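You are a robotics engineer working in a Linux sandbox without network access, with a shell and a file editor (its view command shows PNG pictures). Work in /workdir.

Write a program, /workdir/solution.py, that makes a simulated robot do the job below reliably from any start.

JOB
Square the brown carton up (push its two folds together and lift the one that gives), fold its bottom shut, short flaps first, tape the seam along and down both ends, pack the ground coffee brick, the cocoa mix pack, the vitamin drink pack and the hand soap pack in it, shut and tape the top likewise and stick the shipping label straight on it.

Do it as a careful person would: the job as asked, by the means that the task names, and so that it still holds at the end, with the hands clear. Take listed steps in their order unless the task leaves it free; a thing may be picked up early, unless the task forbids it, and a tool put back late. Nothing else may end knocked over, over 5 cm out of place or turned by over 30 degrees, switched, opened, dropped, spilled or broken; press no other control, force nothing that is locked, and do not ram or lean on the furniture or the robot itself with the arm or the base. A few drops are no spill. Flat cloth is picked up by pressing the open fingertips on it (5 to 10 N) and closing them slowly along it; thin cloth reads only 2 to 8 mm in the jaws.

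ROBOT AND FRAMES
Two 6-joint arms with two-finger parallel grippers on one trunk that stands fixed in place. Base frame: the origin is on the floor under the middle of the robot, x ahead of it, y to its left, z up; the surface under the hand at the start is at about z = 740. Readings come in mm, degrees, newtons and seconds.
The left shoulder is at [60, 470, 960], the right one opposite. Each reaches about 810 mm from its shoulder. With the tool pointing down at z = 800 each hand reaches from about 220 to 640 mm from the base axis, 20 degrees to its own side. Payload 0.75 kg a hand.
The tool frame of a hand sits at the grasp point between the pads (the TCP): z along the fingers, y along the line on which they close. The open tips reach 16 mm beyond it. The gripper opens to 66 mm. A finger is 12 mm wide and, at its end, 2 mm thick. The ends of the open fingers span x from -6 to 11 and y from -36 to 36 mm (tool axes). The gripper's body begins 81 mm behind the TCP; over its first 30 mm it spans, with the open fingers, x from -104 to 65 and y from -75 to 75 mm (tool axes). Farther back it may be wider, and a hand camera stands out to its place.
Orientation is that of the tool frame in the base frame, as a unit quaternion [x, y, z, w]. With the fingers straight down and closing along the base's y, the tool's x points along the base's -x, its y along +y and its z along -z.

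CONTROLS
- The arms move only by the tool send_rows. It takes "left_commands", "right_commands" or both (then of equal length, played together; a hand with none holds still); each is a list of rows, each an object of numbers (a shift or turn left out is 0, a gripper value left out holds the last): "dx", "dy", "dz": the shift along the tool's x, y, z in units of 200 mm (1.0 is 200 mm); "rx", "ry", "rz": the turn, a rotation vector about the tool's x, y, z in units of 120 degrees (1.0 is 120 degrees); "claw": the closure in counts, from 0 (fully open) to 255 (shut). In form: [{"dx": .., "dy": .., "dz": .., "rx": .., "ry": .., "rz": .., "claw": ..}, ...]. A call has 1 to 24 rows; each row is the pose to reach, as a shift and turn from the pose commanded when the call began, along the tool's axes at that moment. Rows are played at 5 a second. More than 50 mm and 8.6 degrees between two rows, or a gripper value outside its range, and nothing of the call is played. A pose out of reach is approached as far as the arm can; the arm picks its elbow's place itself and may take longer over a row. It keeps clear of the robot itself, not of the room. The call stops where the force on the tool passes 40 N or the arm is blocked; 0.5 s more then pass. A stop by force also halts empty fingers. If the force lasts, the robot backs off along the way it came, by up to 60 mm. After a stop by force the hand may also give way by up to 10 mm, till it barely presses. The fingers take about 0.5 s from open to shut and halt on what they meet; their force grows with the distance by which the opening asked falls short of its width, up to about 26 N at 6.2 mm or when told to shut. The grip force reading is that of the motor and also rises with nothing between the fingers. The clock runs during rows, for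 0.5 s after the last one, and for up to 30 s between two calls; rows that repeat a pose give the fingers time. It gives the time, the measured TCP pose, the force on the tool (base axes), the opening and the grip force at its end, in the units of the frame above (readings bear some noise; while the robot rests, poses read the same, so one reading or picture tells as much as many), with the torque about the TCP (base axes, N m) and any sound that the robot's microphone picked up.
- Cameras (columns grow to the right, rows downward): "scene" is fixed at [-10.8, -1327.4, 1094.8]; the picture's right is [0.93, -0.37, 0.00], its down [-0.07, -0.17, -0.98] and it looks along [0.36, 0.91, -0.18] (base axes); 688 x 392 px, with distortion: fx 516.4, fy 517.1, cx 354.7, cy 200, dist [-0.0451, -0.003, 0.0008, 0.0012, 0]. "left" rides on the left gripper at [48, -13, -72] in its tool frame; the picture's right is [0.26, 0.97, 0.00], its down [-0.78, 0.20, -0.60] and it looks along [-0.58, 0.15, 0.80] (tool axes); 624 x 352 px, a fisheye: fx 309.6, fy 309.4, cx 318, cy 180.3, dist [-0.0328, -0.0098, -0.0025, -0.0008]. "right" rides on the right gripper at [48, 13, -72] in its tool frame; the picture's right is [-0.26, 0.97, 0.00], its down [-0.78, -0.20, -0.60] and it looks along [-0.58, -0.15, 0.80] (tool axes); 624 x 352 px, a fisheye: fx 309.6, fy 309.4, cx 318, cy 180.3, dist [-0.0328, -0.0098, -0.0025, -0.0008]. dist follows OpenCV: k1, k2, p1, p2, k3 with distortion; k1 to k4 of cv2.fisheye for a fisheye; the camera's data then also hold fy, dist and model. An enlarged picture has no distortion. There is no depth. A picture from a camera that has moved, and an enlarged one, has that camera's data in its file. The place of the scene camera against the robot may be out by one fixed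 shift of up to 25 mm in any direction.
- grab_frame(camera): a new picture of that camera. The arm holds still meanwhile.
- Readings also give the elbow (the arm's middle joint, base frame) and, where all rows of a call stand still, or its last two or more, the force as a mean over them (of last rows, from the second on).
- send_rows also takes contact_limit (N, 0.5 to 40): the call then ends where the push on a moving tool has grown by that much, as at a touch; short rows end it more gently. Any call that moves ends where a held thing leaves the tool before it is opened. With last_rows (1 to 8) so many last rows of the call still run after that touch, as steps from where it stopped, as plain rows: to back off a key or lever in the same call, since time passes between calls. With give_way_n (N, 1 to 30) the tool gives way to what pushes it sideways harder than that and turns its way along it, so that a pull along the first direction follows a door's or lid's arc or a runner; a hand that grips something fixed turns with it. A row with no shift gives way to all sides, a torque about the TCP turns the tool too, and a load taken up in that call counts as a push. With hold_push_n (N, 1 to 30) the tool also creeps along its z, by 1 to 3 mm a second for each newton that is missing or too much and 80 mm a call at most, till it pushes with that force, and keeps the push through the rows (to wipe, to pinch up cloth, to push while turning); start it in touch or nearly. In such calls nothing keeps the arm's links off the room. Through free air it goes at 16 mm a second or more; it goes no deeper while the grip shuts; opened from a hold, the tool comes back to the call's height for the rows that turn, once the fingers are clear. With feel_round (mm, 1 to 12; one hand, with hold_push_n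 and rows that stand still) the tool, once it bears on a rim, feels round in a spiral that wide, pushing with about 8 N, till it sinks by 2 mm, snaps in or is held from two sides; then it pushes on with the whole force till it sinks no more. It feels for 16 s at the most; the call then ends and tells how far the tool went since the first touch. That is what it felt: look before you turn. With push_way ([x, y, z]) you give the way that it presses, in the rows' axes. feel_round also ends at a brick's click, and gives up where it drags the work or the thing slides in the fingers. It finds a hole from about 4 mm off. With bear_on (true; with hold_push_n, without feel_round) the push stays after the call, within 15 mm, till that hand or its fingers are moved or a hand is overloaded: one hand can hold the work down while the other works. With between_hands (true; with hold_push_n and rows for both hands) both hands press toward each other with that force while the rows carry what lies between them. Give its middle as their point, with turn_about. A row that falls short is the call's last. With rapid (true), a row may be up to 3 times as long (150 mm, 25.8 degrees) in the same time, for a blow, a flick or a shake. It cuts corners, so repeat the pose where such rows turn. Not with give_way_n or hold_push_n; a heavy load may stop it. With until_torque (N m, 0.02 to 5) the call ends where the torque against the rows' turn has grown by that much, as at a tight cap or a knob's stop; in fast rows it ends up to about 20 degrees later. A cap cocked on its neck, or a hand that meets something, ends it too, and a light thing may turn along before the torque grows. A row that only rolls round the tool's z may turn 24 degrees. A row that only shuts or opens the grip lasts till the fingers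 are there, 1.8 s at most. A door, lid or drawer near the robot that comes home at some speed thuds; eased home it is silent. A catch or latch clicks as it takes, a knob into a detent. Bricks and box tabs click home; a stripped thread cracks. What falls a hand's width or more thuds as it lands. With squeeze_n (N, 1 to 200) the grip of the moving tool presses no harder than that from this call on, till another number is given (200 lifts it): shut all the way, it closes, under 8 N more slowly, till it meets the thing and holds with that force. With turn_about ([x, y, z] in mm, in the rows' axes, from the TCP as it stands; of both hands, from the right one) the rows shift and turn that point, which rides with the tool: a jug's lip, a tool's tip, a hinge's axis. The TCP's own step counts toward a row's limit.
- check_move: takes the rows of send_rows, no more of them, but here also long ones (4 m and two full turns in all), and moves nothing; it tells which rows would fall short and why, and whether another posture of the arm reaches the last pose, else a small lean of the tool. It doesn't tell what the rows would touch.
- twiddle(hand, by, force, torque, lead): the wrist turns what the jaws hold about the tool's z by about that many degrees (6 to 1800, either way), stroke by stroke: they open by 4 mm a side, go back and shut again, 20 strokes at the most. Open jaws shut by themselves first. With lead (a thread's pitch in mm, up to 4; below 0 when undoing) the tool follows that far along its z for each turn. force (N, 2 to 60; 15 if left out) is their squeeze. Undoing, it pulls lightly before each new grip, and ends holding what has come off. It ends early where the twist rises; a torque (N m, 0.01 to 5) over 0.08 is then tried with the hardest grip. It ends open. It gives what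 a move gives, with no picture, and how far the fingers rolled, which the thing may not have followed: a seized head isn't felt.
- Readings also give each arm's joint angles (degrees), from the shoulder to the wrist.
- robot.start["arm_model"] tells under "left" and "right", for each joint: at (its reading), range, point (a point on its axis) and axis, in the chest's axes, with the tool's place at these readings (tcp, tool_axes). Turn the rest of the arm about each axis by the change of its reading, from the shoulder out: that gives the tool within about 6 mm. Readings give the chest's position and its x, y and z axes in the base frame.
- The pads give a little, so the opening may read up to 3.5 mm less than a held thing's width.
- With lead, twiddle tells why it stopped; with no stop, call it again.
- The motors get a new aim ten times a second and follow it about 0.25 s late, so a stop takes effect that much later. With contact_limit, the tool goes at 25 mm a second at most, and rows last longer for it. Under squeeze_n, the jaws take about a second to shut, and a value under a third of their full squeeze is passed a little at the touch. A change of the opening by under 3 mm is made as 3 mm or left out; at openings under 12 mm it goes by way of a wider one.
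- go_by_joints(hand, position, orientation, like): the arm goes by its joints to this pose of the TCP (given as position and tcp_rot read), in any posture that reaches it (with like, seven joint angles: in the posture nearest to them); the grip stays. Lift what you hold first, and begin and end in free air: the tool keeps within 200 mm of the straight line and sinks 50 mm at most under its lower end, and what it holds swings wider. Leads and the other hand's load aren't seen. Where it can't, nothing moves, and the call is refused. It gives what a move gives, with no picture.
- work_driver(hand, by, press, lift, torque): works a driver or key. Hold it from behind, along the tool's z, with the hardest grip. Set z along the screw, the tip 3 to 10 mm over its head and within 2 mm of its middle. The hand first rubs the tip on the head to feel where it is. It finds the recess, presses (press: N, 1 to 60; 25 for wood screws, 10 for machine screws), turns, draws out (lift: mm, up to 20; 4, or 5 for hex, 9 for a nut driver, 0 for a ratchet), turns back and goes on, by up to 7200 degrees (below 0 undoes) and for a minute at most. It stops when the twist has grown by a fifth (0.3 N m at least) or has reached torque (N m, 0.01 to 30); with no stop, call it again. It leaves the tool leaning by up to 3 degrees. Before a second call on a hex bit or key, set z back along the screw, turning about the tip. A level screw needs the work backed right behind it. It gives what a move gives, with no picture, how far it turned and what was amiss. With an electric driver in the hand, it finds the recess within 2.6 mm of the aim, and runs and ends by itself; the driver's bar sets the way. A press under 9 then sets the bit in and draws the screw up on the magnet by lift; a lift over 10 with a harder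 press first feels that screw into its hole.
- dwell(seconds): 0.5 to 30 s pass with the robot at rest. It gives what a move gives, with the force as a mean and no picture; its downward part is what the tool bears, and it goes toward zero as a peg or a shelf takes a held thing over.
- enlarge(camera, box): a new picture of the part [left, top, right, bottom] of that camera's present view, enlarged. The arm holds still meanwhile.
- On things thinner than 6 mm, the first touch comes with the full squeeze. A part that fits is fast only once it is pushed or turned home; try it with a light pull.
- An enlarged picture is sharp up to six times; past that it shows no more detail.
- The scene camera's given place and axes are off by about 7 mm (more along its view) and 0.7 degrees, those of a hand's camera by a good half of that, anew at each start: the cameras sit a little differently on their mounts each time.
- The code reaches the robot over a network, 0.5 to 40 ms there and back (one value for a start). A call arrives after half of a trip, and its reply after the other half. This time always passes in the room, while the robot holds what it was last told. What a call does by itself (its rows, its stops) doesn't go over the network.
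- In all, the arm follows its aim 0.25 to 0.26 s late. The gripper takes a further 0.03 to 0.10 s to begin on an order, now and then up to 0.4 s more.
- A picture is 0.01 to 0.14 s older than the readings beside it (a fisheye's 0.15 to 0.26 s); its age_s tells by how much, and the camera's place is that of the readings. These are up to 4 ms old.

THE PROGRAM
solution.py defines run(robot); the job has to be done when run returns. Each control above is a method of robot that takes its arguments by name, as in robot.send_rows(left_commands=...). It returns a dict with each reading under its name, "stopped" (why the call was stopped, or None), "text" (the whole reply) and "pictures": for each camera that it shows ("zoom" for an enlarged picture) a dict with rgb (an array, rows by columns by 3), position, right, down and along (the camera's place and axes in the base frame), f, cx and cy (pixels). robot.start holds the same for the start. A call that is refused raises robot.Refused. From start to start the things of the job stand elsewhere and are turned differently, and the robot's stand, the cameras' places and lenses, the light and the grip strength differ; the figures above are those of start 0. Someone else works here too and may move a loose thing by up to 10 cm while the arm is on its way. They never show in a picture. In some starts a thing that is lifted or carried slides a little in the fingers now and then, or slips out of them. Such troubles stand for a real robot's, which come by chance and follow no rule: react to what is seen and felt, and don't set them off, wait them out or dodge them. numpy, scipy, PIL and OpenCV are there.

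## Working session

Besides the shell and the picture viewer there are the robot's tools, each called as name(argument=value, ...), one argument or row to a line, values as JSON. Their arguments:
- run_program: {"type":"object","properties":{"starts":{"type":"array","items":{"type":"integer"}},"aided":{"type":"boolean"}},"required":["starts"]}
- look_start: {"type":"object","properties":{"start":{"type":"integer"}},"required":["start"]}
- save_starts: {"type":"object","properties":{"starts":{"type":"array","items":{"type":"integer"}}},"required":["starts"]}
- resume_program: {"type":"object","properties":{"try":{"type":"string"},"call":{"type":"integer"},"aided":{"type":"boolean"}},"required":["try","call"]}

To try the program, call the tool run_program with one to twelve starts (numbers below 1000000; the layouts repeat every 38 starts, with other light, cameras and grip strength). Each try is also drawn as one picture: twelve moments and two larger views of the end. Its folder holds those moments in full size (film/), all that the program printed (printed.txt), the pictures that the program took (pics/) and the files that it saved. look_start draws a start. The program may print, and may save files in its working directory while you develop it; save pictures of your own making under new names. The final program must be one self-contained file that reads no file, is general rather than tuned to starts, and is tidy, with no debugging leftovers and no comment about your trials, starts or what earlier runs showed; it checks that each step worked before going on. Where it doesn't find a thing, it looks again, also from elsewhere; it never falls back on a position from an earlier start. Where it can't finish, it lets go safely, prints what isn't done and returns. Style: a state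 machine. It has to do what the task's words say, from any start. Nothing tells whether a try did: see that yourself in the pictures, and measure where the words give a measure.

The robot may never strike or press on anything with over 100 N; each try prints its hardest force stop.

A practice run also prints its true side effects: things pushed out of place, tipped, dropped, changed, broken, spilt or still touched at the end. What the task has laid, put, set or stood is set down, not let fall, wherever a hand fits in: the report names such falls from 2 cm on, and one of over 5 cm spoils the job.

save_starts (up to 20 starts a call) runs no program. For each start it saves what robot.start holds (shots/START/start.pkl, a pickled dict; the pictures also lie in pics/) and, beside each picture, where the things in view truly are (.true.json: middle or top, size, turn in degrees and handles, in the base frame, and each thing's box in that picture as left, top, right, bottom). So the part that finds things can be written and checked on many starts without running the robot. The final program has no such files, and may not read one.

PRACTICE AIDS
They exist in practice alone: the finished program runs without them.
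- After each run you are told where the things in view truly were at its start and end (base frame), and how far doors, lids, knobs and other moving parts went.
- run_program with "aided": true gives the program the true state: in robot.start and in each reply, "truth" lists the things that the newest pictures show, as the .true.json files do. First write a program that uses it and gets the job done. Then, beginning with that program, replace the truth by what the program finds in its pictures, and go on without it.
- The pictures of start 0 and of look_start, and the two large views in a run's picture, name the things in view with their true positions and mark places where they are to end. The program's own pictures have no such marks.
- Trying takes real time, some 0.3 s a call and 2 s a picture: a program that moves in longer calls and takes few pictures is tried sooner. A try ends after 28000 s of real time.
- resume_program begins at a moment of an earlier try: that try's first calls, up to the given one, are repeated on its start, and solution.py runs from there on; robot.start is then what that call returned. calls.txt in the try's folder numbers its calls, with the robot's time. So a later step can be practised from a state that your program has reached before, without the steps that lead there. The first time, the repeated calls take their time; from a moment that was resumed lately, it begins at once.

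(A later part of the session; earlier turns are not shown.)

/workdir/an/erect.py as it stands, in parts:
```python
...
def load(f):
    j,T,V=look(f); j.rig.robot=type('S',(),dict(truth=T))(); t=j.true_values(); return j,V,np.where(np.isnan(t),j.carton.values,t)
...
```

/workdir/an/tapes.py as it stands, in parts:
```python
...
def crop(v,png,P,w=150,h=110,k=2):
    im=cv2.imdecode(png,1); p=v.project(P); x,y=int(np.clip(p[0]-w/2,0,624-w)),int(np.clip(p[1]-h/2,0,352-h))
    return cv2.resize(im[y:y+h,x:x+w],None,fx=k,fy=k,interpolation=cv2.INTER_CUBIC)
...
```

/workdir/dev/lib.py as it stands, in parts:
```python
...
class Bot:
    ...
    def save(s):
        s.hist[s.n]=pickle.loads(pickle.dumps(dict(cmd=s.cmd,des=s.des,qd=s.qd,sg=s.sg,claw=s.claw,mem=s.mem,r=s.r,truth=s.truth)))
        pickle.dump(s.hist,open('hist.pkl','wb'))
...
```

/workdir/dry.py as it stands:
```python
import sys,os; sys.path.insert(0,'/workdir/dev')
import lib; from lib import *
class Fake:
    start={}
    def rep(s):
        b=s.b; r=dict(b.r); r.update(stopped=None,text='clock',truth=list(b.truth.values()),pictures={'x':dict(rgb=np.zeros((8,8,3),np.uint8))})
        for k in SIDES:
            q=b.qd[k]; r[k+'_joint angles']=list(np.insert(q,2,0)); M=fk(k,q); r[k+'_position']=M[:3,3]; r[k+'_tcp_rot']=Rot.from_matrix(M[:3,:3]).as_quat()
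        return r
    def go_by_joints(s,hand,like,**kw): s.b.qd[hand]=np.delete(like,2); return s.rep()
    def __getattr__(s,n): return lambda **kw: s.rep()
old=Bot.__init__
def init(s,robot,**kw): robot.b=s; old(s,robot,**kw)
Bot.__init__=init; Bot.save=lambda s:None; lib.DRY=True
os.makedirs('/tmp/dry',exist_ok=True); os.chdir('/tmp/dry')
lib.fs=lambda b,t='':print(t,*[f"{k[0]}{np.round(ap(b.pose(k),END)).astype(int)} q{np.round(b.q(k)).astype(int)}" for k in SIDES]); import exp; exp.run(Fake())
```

View /workdir/pics/ends.png

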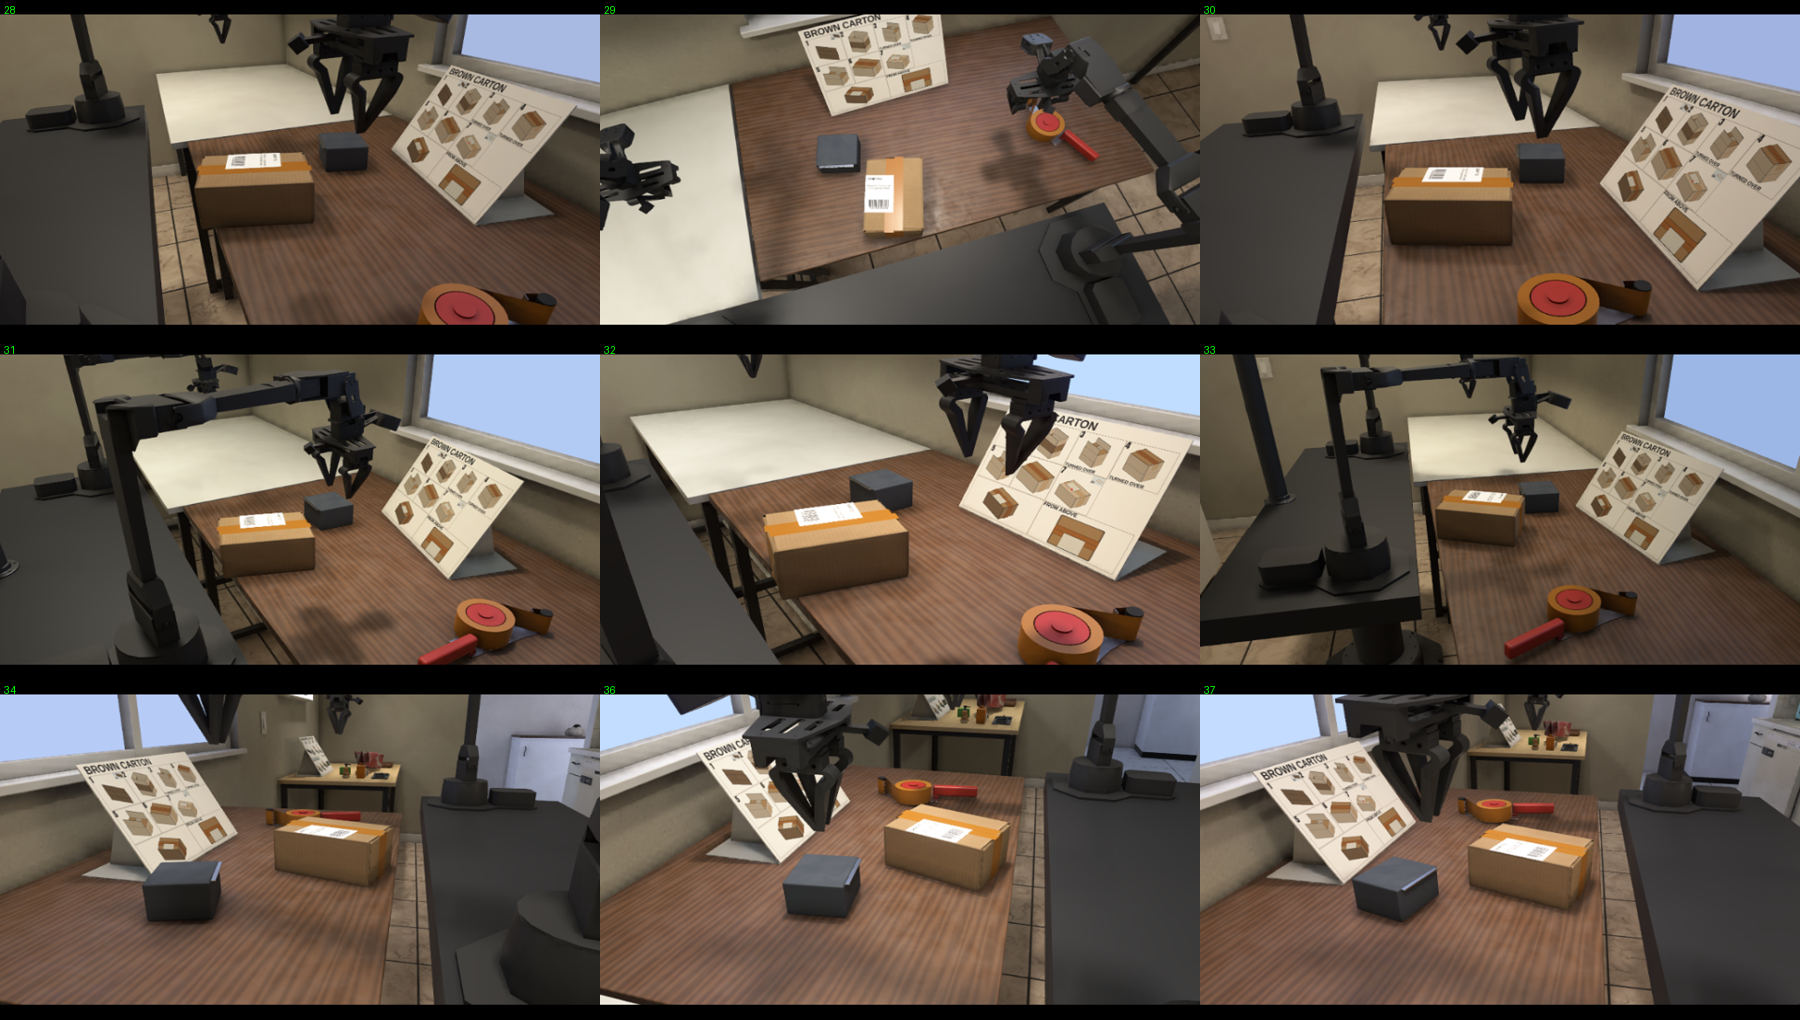

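View /workdir/runs/143_start35/film.png

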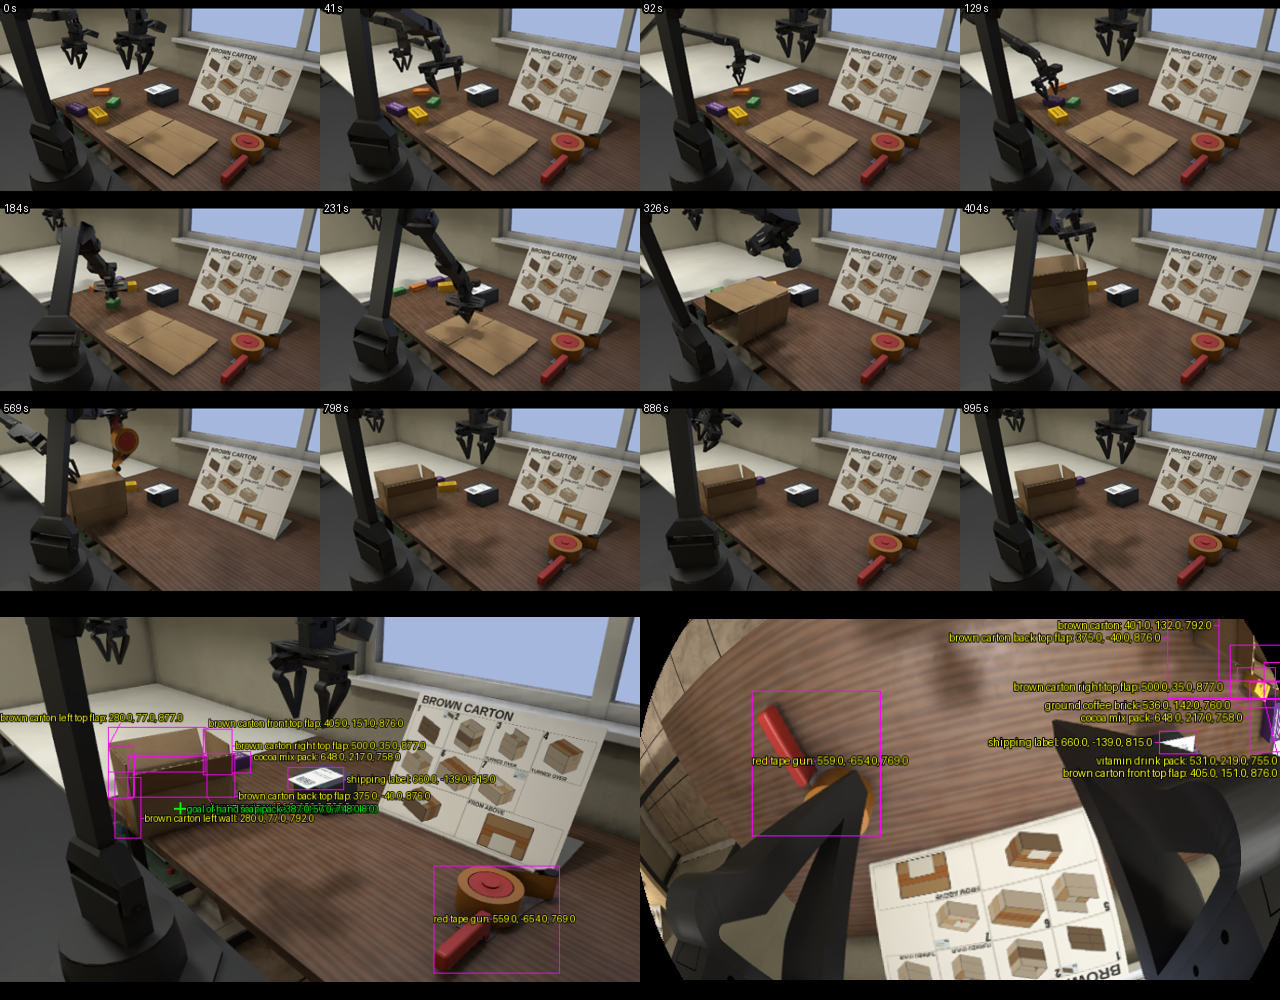

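```bash
cd /workdir && cat > an/proof.py <<'E'
import sys,glob,json,numpy as np
from PIL import Image, ImageDraw
run=sys.argv[1]; S=sys.argv[2:]; W,H=270,170
im=Image.new('RGB',(7*W,len(S)*H))
for r,s in enumerate(S):
    F=sorted(glob.glob(f'runs/{run}_start{s}/pics/*_right.json'),key=lambda f:int(f.split('/')[-1].split('_')[0]))[9:]; J=[json.load(open(f)) for f in F]
    far=[i for i,j in enumerate(J[:-2]) if -j['along'][2]<0.72 and j['along'][1]>0.5 and j['along'][0]<0 and j['position'][2]<1090 and J[i+1]['along'][0]>0.2 and J[i+1]['position'][0]<j['position'][0]-120]
    ins=[i for i,j in enumerate(J) if -j['along'][2]>0.9 and 1070<j['position'][2]<1130 and j['position'][1]>-90 and far and far[0]+3<i<far[-1]]
    if len(far)!=2: print(s,'passes',far)
    pick=[far[0],far[0]+1,far[0]+2,ins[-1] if ins else 0,far[-1],far[-1]+1,far[-1]+2]
    for c,i in enumerate(pick):
        a=Image.open(F[i][:-4]+'png').convert('RGB').crop((80,10,560,312)).resize((W,H),Image.LANCZOS); ImageDraw.Draw(a).text((3,3),s,fill=(0,255,0)); im.paste(a,(c*W,r*H))
im.save('pics/proof.png')
E
python3 an/proof.py 143 28 29 30 31 32 33 34 36 37
```

```text
28 passes []Traceback (most recent call last):
  File "/workdir/an/proof.py", line 10, in <module>
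    pick=[far[0],far[0]+1,far[0]+2,ins[-1] if ins else 0,far[-1],far[-1]+1,far[-1]+2]
          ~~~^^^
IndexError: list index out of range
```

View /workdir/pics/proof.png

```text
The path /workdir/pics/proof.png does not exist. Please provide a valid path.
```

```bash
cd /workdir && sed -n '/def peel_label/,$p' src/h_skills.py; cat an/dry.py | head -70
```

```text
    def peel_label(self):
        rig, arm, feeder = self.rig, self.rig[LEFT], self.feeder
        grip = self.peeling_grip()
        way = self.approach(LEFT, [peeling_way(feeder, grip)], 40)
        rig.move({LEFT: way[1]}, 9)
        rig.settle(LEFT)
        rig.move({LEFT: way[2]}, 6)
        miss = at(inv(arm.tool()), way[2][:3, 3]) * (1, 0, 1)
        rig.grip(LEFT, SHUT, 3, squeeze_n=FULL_SQUEEZE)
        rig.move({LEFT: way[3:]}, 7)
        feeder.has_label = False
        arm.held = Held(Label(feeder.label_place(), (14, 6)), arm, pose(miss) @ inv(grip))

    def lay_label(self):
        """Lays the label down. The right hand holds it while the finger under it is drawn out."""
        rig, arm, place = self.rig, self.rig[LEFT], self.carton.label_place()
        arm.held.values *= (1, 0, 1, 0, 1, 0)
        way = sticking_way(self.carton, inv(arm.held.in_tool()))
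        rig.move({LEFT: way[0]}, 10)
        rig.settle(LEFT)
        rig.move({LEFT: way[1:-1]}, 8)
        rig.settle(LEFT)
        rig.move({LEFT: way[-1]}, 4)
        arm.held = None
        self.dab_label([(30, 0)], 10)
        leaves = [shift(way[-1], place[:3, :3] @ vec(along, 0, up))
                  for along, up in ((-2, 7), (-30, 9), (-50, 25), (-70, 70))]
        rig.move({LEFT: leaves[0]}, 3, openings={LEFT: 14})
        rig.move({LEFT: leaves[1]}, 4)
        rig.move({LEFT: leaves[2:]}, 10)

    def dab_label(self, points, force):
        """The right hand presses on points of the label, one after the other, and stays on the last."""
        rig, place = self.rig, self.carton.label_place()
        presses = [label_press(place, *point) for point in points]
        if not rig[RIGHT].forces:
            self.approach(RIGHT, [[shift(presses[0], 30 * Z)] + presses], SHUT)
        for M in presses:
            rig[RIGHT].exert()
            rig.move({RIGHT: [shift(rig[RIGHT].goal(), 16 * Z), shift(M, 16 * Z), M]}, 12)
            rig[RIGHT].exert(-force * Z, EDGE)
            rig.stay([RIGHT], 2)
"""Whole job offline: ideal arms, perception believes the plan. Reports troubles and tight spots."""
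import sys; sys.path.insert(0,'/workdir/dev')
from off import *
import io, contextlib, traceback
from multiprocessing import Pool
import job; job.handle_marks=lambda v:(25,20)
HAND=skin(hand_boxes(np.eye(4),SHUT),30)
class DryRig(Rig):
    def play(s,tracks,openings=None,**o):
        j=s.job; s.rows+=max(map(len,tracks.values()))+3
        for k,t in tracks.items():
            a=s[k]
            for q in t[::3]+[t[-1]]:
                M=a.tool(q); key=(j.state.name[:12],k[0]); w=s.worst.setdefault(key,[0,99,99])
                w[0]=max(w[0],reach(k,M)); w[1]=min(w[1],joint_margin(q)); w[2]=min(w[2],clearance(at(M,HAND),FURNITURE[1:]+j.leaflet+j.feeder.boxes()[:1],30))
            a.goal_q=t[-1]; a.q=t[-1].copy()
            if openings and k in openings: a.opening=listed(openings[k])[-1]; a.width=a.opening
    def settle(s,*a,**k): s.rows+=6
    def call(s,*a,**k): return {}
class Dry(Job):
    def look(s,*sides): s.rig.rows+=6; return [None]
    def measure(s,*a,**k): return 1
    def locate(s,thing,side):
        home=toward_shoulder(side,thing.middle()); s.gaze(side,thing.landmarks(),[(300 if thing is s.carton else 220)*unit(Z+sl*home) for sl in (.15,.5,.9)]); thing.sure=True
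    def inspect(s,*g):
        c=s.carton; home=toward_shoulder(RIGHT,c.mouth()[:3,3])
        for asides in ((20,35),(-20,-35)): s.gaze(RIGHT,c.landmarks(),[390*unit(Z+sl*rot(Z,a)@home) for a in asides for sl in (.7,.5)]); s.rig.rows+=6
    def look_inside(s): pass
    def aim_gun(s,place): s.roll((0,0),place,step=10)
    def step(s):
        s.seq.append(s.state.name); return Job.step(s)
import job
job.tape_shows=lambda v,p,a: np.full(len(p),bool(getattr(job,'flip',0)%2)) if not setattr(job,'flip',getattr(job,'flip',1)+1) else 0
Arm.grasps=lambda s,t: True
_push=Worker.push_open
def one(f):
    j,T=dev.load_ck(f); j.__class__=Dry; j.rig.__class__=DryRig; j.rig.job=j; j.rig.rows=0; j.rig.worst={}; j.seq=[]; j.visits.clear(); j.choose_spots()
    o=io.StringIO(); t=time.time()
    with contextlib.redirect_stdout(o):
        try: j.run()
        except Exception: print(traceback.format_exc()[-500:])
    c=Counter(j.seq); out=f"{f.split('/')[1]} cpu{time.time()-t:.0f} t{j.rig.rows/5:.0f} sq{i_(j.squaring_spot)} cl{i_(j.closing_spot)} pk{i_(j.packing_spot)} room{c['MAKE_ROOM']} slide{c['SLIDE_CARTON']} pack{c['FETCH_PACK']} way{c['CLEAR_WAY']} "
    out+=' '.join(f'{k[0]}.{k[1]}:'+('r%.0f'%w[0])*int(w[0]>575)+('m%.0f'%w[1])*int(w[1]<3)+('c%.0f'%w[2])*int(w[2]<4) for k,w in j.rig.worst.items() if w[0]>575 or w[1]<3 or w[2]<4)
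    L=[l for l in o.getvalue().split('\n') if l.strip() and not l.startswith('   lag')]
    return out+'\n'+'\n'.join('    '+l[:170] for l in dict.fromkeys(L) if 'is done' not in l)
if __name__=='__main__':
    F={}
    for f in sorted(glob.glob('runs/09[1-9]*/ck/*MAKE_ROOM*')+glob.glob('runs/1*/ck/*MAKE_ROOM*')+glob.glob('runs/090_start13/ck/*MAKE_ROOM*')):
        F.setdefault(int(f.split('/')[1].split('start')[1]),f)
    for r in Pool(2).imap(one,[F[int(k)] for k in (sys.argv[1:] or sorted(F))]): print(r.rstrip(),flush=True)
```

```bash
cd /workdir && cmp solution.py old/final_1820.py && echo same; ls; ls an; wc -l solution.py; cat an/proof.py
```

```text
same
an
build.sh
dev
devmode.sh
dry.py
final.sh
old
pics
runs
sh.sh
sheet.py
shots
showtrue.py
solution.py
src
start0
vs.sh
cal1.pkl
cal1.py
cal2.py
cal3.py
cl1.py
col.pkl
col.py
col2.py
design.py
drop.py
drop2.py
drop3.py
drops.py
dry.py
ed1.py
edge.py
erect.py
fl.py
fl2.py
fl3.py
fl4.py
fl5.py
fric.py
fric2.py
g2.py
g3.py
g4.py
gun1.py
heldfit.py
hist.py
hs.py
hs2.py
ins.py
insp.py
lab.py
layouts.py
lb.py
lf.py
lint.py
lv.py
near.py
packfit.py
packs.py
plan1.py
plat.py
prof.py
proof.py
rel.py
sag.pkl
sag.py
sag2.py
sag3.py
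sf.py
sing.py
spots.py
sub.py
sum.py
sv.py
sv2.py
sv3.py
t1.py
t3.py
t4.py
t5.py
t6.py
t7.py
tab2.py
tables.py
tapes.py
tc.py
tips.py
tips2.py
tp2.py
tp3.py
turn.py
turn1.py
turn2.py
tz.py
3009 solution.py
import sys,glob,json,numpy as np
from PIL import Image, ImageDraw
run=sys.argv[1]; S=sys.argv[2:]; W,H=270,170
im=Image.new('RGB',(7*W,len(S)*H))
for r,s in enumerate(S):
    F=sorted(glob.glob(f'runs/{run}_start{s}/pics/*_right.json'),key=lambda f:int(f.split('/')[-1].split('_')[0]))[9:]; J=[json.load(open(f)) for f in F]
    far=[i for i,j in enumerate(J[:-2]) if -j['along'][2]<0.72 and j['along'][1]>0.5 and j['along'][0]<0 and j['position'][2]<1090 and J[i+1]['along'][0]>0.2 and J[i+1]['position'][0]<j['position'][0]-120]
    ins=[i for i,j in enumerate(J) if -j['along'][2]>0.9 and 1070<j['position'][2]<1130 and j['position'][1]>-90 and far and far[0]+3<i<far[-1]]
    if len(far)!=2: print(s,'passes',far)
    pick=[far[0],far[0]+1,far[0]+2,ins[-1] if ins else 0,far[-1],far[-1]+1,far[-1]+2]
    for c,i in enumerate(pick):
        a=Image.open(F[i][:-4]+'png').convert('RGB').crop((80,10,560,312)).resize((W,H),Image.LANCZOS); ImageDraw.Draw(a).text((3,3),s,fill=(0,255,0)); im.paste(a,(c*W,r*H))
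im.save('pics/proof.png')
```

```bash
cd /workdir && ls runs | tail -15; ls runs/143_start28 ; ls runs/143_start28/pics | wc -l; python3 - <<'E'
import glob,json,numpy as np
F=sorted(glob.glob('runs/143_start28/pics/*.json'),key=lambda f:int(f.split('/')[-1].split('_')[0]))
for f in F:
    j=json.load(open(f))
    if 'position' in j: print(f.split('/')[-1],np.round(j['position']).astype(int),np.round(j['along'],2))
E
```

```text
141_start131
142_start131
142_start135
143_start131
143_start136
143_start28
143_start29
143_start30
143_start31
143_start32
143_start33
143_start34
143_start35
143_start36
143_start37
calls.txt
film
film.png
pics
printed.txt
solution.py
264
000_left.json [ 323  180 1085] [ 0.57  0.16 -0.81]
000_scene.json [ 239 -762 1212] [ 0.33  0.82 -0.46]
000_right.json [ 342 -139 1022] [ 0.57 -0.16 -0.8 ]
006_left.json [ 512  320 1013] [-0.26 -0.54 -0.8 ]
007_right.json [412  -7 998] [-0.16 -0.43 -0.89]
011_left.json [378  18 980] [ 0.41  0.52 -0.75]
012_right.json [ 501 -485 1000] [-0.37  0.36 -0.85]
016_left.json [ 351  111 1004] [ 0.03 -0.51 -0.86]
017_right.json [ 385 -602 1026] [ 0.14  0.58 -0.81]
021_left.json [ 243  340 1008] [ 0.69 -0.4  -0.61]
022_right.json [ 273 -149 1021] [ 0.52  0.36 -0.78]
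027_left.json [ 324   47 1047] [ 0.38  0.5  -0.78]
028_right.json [ 410 -289 1051] [ 0.08 -0.5  -0.86]
032_left.json [ 347   19 1069] [ 0.08 -0.4  -0.91]
033_right.json [ 273 -456 1013] [ 0.63  0.46 -0.62]
038_left.json [ 480  205 1099] [-0.3  -0.42 -0.85]
039_right.json [ 367 -138 1033] [ 0.24  0.55 -0.8 ]
043_left.json [ 394  354 1123] [ 0.64  0.13 -0.76]
044_right.json [ 402 -513 1149] [ 0.76 -0.18 -0.62]
048_right.json [ 449 -518  993] [ 0.07 -0.08 -0.99]
054_left.json [377 198 894] [ 0.58 -0.17 -0.8 ]
063_left.json [352 386 898] [ 0.58  0.17 -0.8 ]
073_left.json [372 405 980] [ 0.37  0.08 -0.93]
077_left.json [329  14 904] [ 0.54  0.16 -0.83]
085_left.json [532 335 910] [ 0.41  0.4  -0.82]
093_left.json [538 381 988] [ 0.28  0.15 -0.95]
106_left.json [460 196 979] [ 0.09  0.1  -0.99]
110_left.json [497 170 906] [-0.17  0.23 -0.96]
120_left.json [435 282 909] [ 0.3   0.13 -0.95]
128_left.json [426 309 975] [ 0.38 -0.08 -0.92]
132_right.json [ 393 -280 1014] [ 0.46  0.23 -0.86]
141_right.json [ 269 -295 1016] [ 0.41  0.31 -0.86]
154_right.json [ 230 -334  967] [ 0.56  0.45 -0.7 ]
163_right.json [ 267 -300 1013] [ 0.41  0.31 -0.86]
195_right.json [ 353 -313 1162] [ 0.02  0.34 -0.94]
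198_right.json [ 215 -234 1165] [ 0.4   0.15 -0.9 ]
215_right.json [ 332 -233 1212] [ 0.23  0.35 -0.91]
218_right.json [ 241 -158 1213] [ 0.47  0.17 -0.86]
221_right.json [ 332 -232 1211] [ 0.23  0.35 -0.91]
225_right.json [ 241 -158 1212] [ 0.47  0.17 -0.87]
242_right.json [ 317 -279 1179] [ 0.25  0.47 -0.84]
245_right.json [ 241 -157 1212] [ 0.47  0.17 -0.86]
256_right.json [ 373 -290 1182] [ 0.16  0.71 -0.69]
259_right.json [ 222 -113 1210] [ 0.51  0.07 -0.86]
270_right.json [ 318 -283 1180] [ 0.31  0.67 -0.67]
273_right.json [ 240 -161 1206] [ 0.47  0.16 -0.87]
299_right.json [ 316 -285 1171] [ 0.26  0.47 -0.84]
302_right.json [ 241 -162 1201] [ 0.47  0.17 -0.87]
305_right.json [ 456 -534  995] [ 0.08 -0.09 -0.99]
308_right.json [ 462 -571  886] [-0.16  0.08 -0.98]
314_right.json [ 488 -562  845] [-0.15  0.08 -0.98]
317_right.json [ 491 -564 1033] [-0.15  0.07 -0.99]
319_left.json [243 -10 965] [ 0.86 -0.42 -0.3 ]
324_right.json [ 486 -167 1144] [ 0.35  0.94 -0.03]
330_left.json [243 -10 965] [ 0.86 -0.42 -0.3 ]
333_left.json [243 -10 965] [ 0.86 -0.42 -0.3 ]
343_left.json [243 -10 965] [ 0.86 -0.42 -0.3 ]
377_right.json [ 486 -569 1032] [-0.15  0.07 -0.99]
385_right.json [ 458 -534  992] [ 0.06 -0.08 -0.99]
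388_right.json [ 308 -281 1165] [ 0.24  0.47 -0.85]
391_right.json [ 233 -160 1196] [ 0.46  0.17 -0.87]
394_right.json [ 532 -288 1019] [-0.19  0.61 -0.77]
398_right.json [ 146 -200 1073] [ 0.51  0.5  -0.7 ]
401_right.json [ 292 -212 1212] [ 0.27  0.32 -0.91]
418_right.json [ 338 -234 1147] [ 0.23  0.34 -0.91]
421_right.json [ 250 -157 1149] [ 0.47  0.17 -0.87]
424_right.json [ 339 -233 1146] [ 0.22  0.35 -0.91]
427_right.json [ 248 -156 1148] [ 0.47  0.17 -0.87]
443_right.json [ 348 -149 1117] [ 0.19  0.5  -0.85]
446_right.json [ 259  -36 1151] [ 0.44  0.22 -0.87]
449_right.json [ 367   35 1099] [ 0.14  0.   -0.99]
454_left.json [558 352 909] [ 0.34  0.35 -0.87]
462_right.json [ 348 -153 1118] [ 0.2   0.5  -0.85]
465_right.json [ 261  -41 1149] [ 0.45  0.22 -0.87]
470_left.json [ 476   86 1047] [-0.54 -0.25 -0.81]
483_right.json [ 350 -154 1119] [ 0.2   0.49 -0.85]
486_right.json [ 262  -43 1146] [ 0.44  0.22 -0.87]
489_right.json [ 365   35 1100] [ 0.14  0.   -0.99]
493_left.json [392 386 906] [ 0.36  0.14 -0.92]
501_right.json [ 347 -154 1118] [ 0.19  0.49 -0.85]
504_right.json [ 260  -42 1149] [ 0.45  0.22 -0.87]
512_left.json [ 328   85 1055] [ 0.36  0.14 -0.92]
520_right.json [ 351 -153 1118] [ 0.19  0.49 -0.85]
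523_right.json [ 261  -41 1145] [ 0.44  0.21 -0.87]
526_right.json [ 367   35 1098] [ 0.14  0.01 -0.99]
530_left.json [453 283 898] [ 0.35  0.13 -0.93]
540_right.json [ 350 -155 1117] [ 0.2   0.5  -0.85]
543_right.json [ 262  -42 1149] [ 0.45  0.22 -0.87]
548_left.json [ 476   93 1048] [-0.37 -0.09 -0.92]
558_right.json [ 348 -154 1118] [ 0.2   0.49 -0.85]
561_right.json [ 260  -41 1150] [ 0.45  0.22 -0.87]
564_right.json [ 366   36 1098] [ 0.13  0.   -0.99]
569_left.json [608 275 905] [-0.26 -0.12 -0.96]
576_right.json [ 351 -153 1118] [ 0.2   0.49 -0.85]
579_right.json [ 262  -40 1146] [ 0.45  0.22 -0.87]
587_left.json [ 331   79 1051] [ 0.21 -0.02 -0.98]
599_right.json [ 348 -155 1118] [ 0.2   0.5  -0.85]
602_right.json [ 262  -42 1148] [ 0.45  0.22 -0.87]
605_right.json [ 368   36 1099] [ 0.14  0.01 -0.99]
609_right.json [ 349 -154 1117] [ 0.19  0.49 -0.85]
612_right.json [ 262  -42 1148] [ 0.45  0.22 -0.87]
626_right.json [ 314 -280 1116] [ 0.25  0.47 -0.84]
629_right.json [ 241 -156 1149] [ 0.48  0.18 -0.86]
640_right.json [ 315 -281 1122] [ 0.3   0.68 -0.67]
643_right.json [ 236 -158 1146] [ 0.47  0.18 -0.87]
653_right.json [ 332 -234 1150] [ 0.28  0.58 -0.77]
656_right.json [ 238 -157 1149] [ 0.45  0.28 -0.85]
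681_right.json [ 331 -234 1135] [ 0.21  0.35 -0.91]
684_right.json [ 237 -161 1138] [ 0.47  0.18 -0.87]
688_right.json [ 452 -528  991] [ 0.07 -0.08 -0.99]
691_right.json [ 459 -562  886] [-0.16  0.08 -0.98]
698_right.json [ 479 -557  845] [-0.15  0.08 -0.98]
701_right.json [ 482 -560 1033] [-0.14  0.07 -0.99]
703_left.json [242  -2 892] [ 0.84 -0.44 -0.31]
708_right.json [ 478 -174 1076] [ 0.42  0.91 -0.02]
712_left.json [242  -2 892] [ 0.84 -0.45 -0.31]
716_left.json [242  -2 892] [ 0.84 -0.45 -0.31]
726_left.json [242  -2 892] [ 0.84 -0.45 -0.31]
760_right.json [ 484 -569 1032] [-0.15  0.07 -0.99]
768_right.json [ 455 -533  990] [ 0.06 -0.08 -0.99]
771_right.json [ 308 -279 1103] [ 0.23  0.46 -0.86]
774_right.json [ 233 -157 1135] [ 0.47  0.17 -0.87]
777_right.json [ 508 -300  946] [-0.22  0.62 -0.75]
780_right.json [ 137 -178 1000] [ 0.56  0.47 -0.68]
783_right.json [ 279 -203 1137] [ 0.31  0.29 -0.91]
786_right.json [ 311 -281 1103] [ 0.23  0.46 -0.86]
789_right.json [ 235 -158 1135] [ 0.47  0.16 -0.87]
793_left.json [512 175 990] [ 0.63 -0.34 -0.7 ]
806_right.json [ 409 -124 1135] [ 0.13  0.11 -0.99]
834_right.json [ 375 -240 1143] [ 0.01  0.45 -0.89]
837_right.json [ 234 -154 1145] [ 0.21  0.34 -0.92]
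840_right.json [ 342 -115 1110] [ 0.16  0.34 -0.93]
```

```bash
cd /workdir && cat runs/143_start35/printed.txt; echo ------; cat runs/143_start131/printed.txt; echo -----; cat runs/143_start28/printed.txt
```

```text
FETCH_PACK: no hand can get at the ground coffee brick
FETCH_PACK: no hand can get at the ground coffee brick
FETCH_PACK: no hand can get at the ground coffee brick
FETCH_PACK: no hand can get at the ground coffee brick
FETCH_PACK: no hand can get at the ground coffee brick
Not done: packing the ground coffee brick, packing the cocoa mix pack, packing the vitamin drink pack, packing the hand soap pack, taping the top, sticking the label on
------
FETCH_GUN: stopped in row 1 (right hand): the force on the tool passed its limit at 40 N (the readings are from after the stop); the commanded pose is now the measured one
RECOVER: stopped in row 3 (right hand): the force on the tool passed its limit at 40 N (the readings are from after the stop); the commanded pose is now the measured one
FETCH_LABEL: the left arm cannot reach [ 633. -111.  937.]
FETCH_LABEL: the left arm cannot reach [639. -71. 937.]
FETCH_LABEL: the left arm cannot reach [701. -40. 937.]
FETCH_LABEL: the left arm cannot reach [700. -40. 937.]
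FETCH_LABEL: the left arm cannot reach [701. -40. 937.]
Not done: sticking the label on
-----
The job is done.
```

```bash
cd /workdir && cat > an/proof.py <<'E'
import sys,glob,json,numpy as np
from PIL import Image, ImageDraw
run=sys.argv[1]; S=sys.argv[2:]; W,H=270,170
im=Image.new('RGB',(7*W,len(S)*H))
for r,s in enumerate(S):
    F=sorted(glob.glob(f'runs/{run}_start{s}/pics/*_right.json'),key=lambda f:int(f.split('/')[-1].split('_')[0]))[9:]; J=[json.load(open(f)) for f in F]
    far=[i for i,j in enumerate(J[:-2]) if j['along'][1]>0.45 and j['along'][0]<0.05 and j['position'][2]<1070 and J[i+1]['along'][0]>0.25 and J[i+1]['position'][0]<j['position'][0]-200 and J[i+1]['position'][2]>950]
    ins=[i for i,j in enumerate(J) if -j['along'][2]>0.95 and 1060<j['position'][2]<1130 and j['position'][1]>-90 and far and far[0]+3<i<far[-1]]
    if len(far)!=2: print(s,'passes',far)
    pick=[far[0],far[0]+1,far[0]+2,ins[-1] if ins else 0,far[-1],far[-1]+1,far[-1]+2]
    for c,i in enumerate(pick):
        a=Image.open(F[i][:-4]+'png').convert('RGB').crop((80,10,560,312)).resize((W,H),Image.LANCZOS); ImageDraw.Draw(a).text((3,3),s,fill=(0,255,0)); im.paste(a,(c*W,r*H))
im.save('pics/proof.png')
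E
python3 an/proof.py 143 28 29 30 31 32 33 34 36 37
```

```text
(no output)
```

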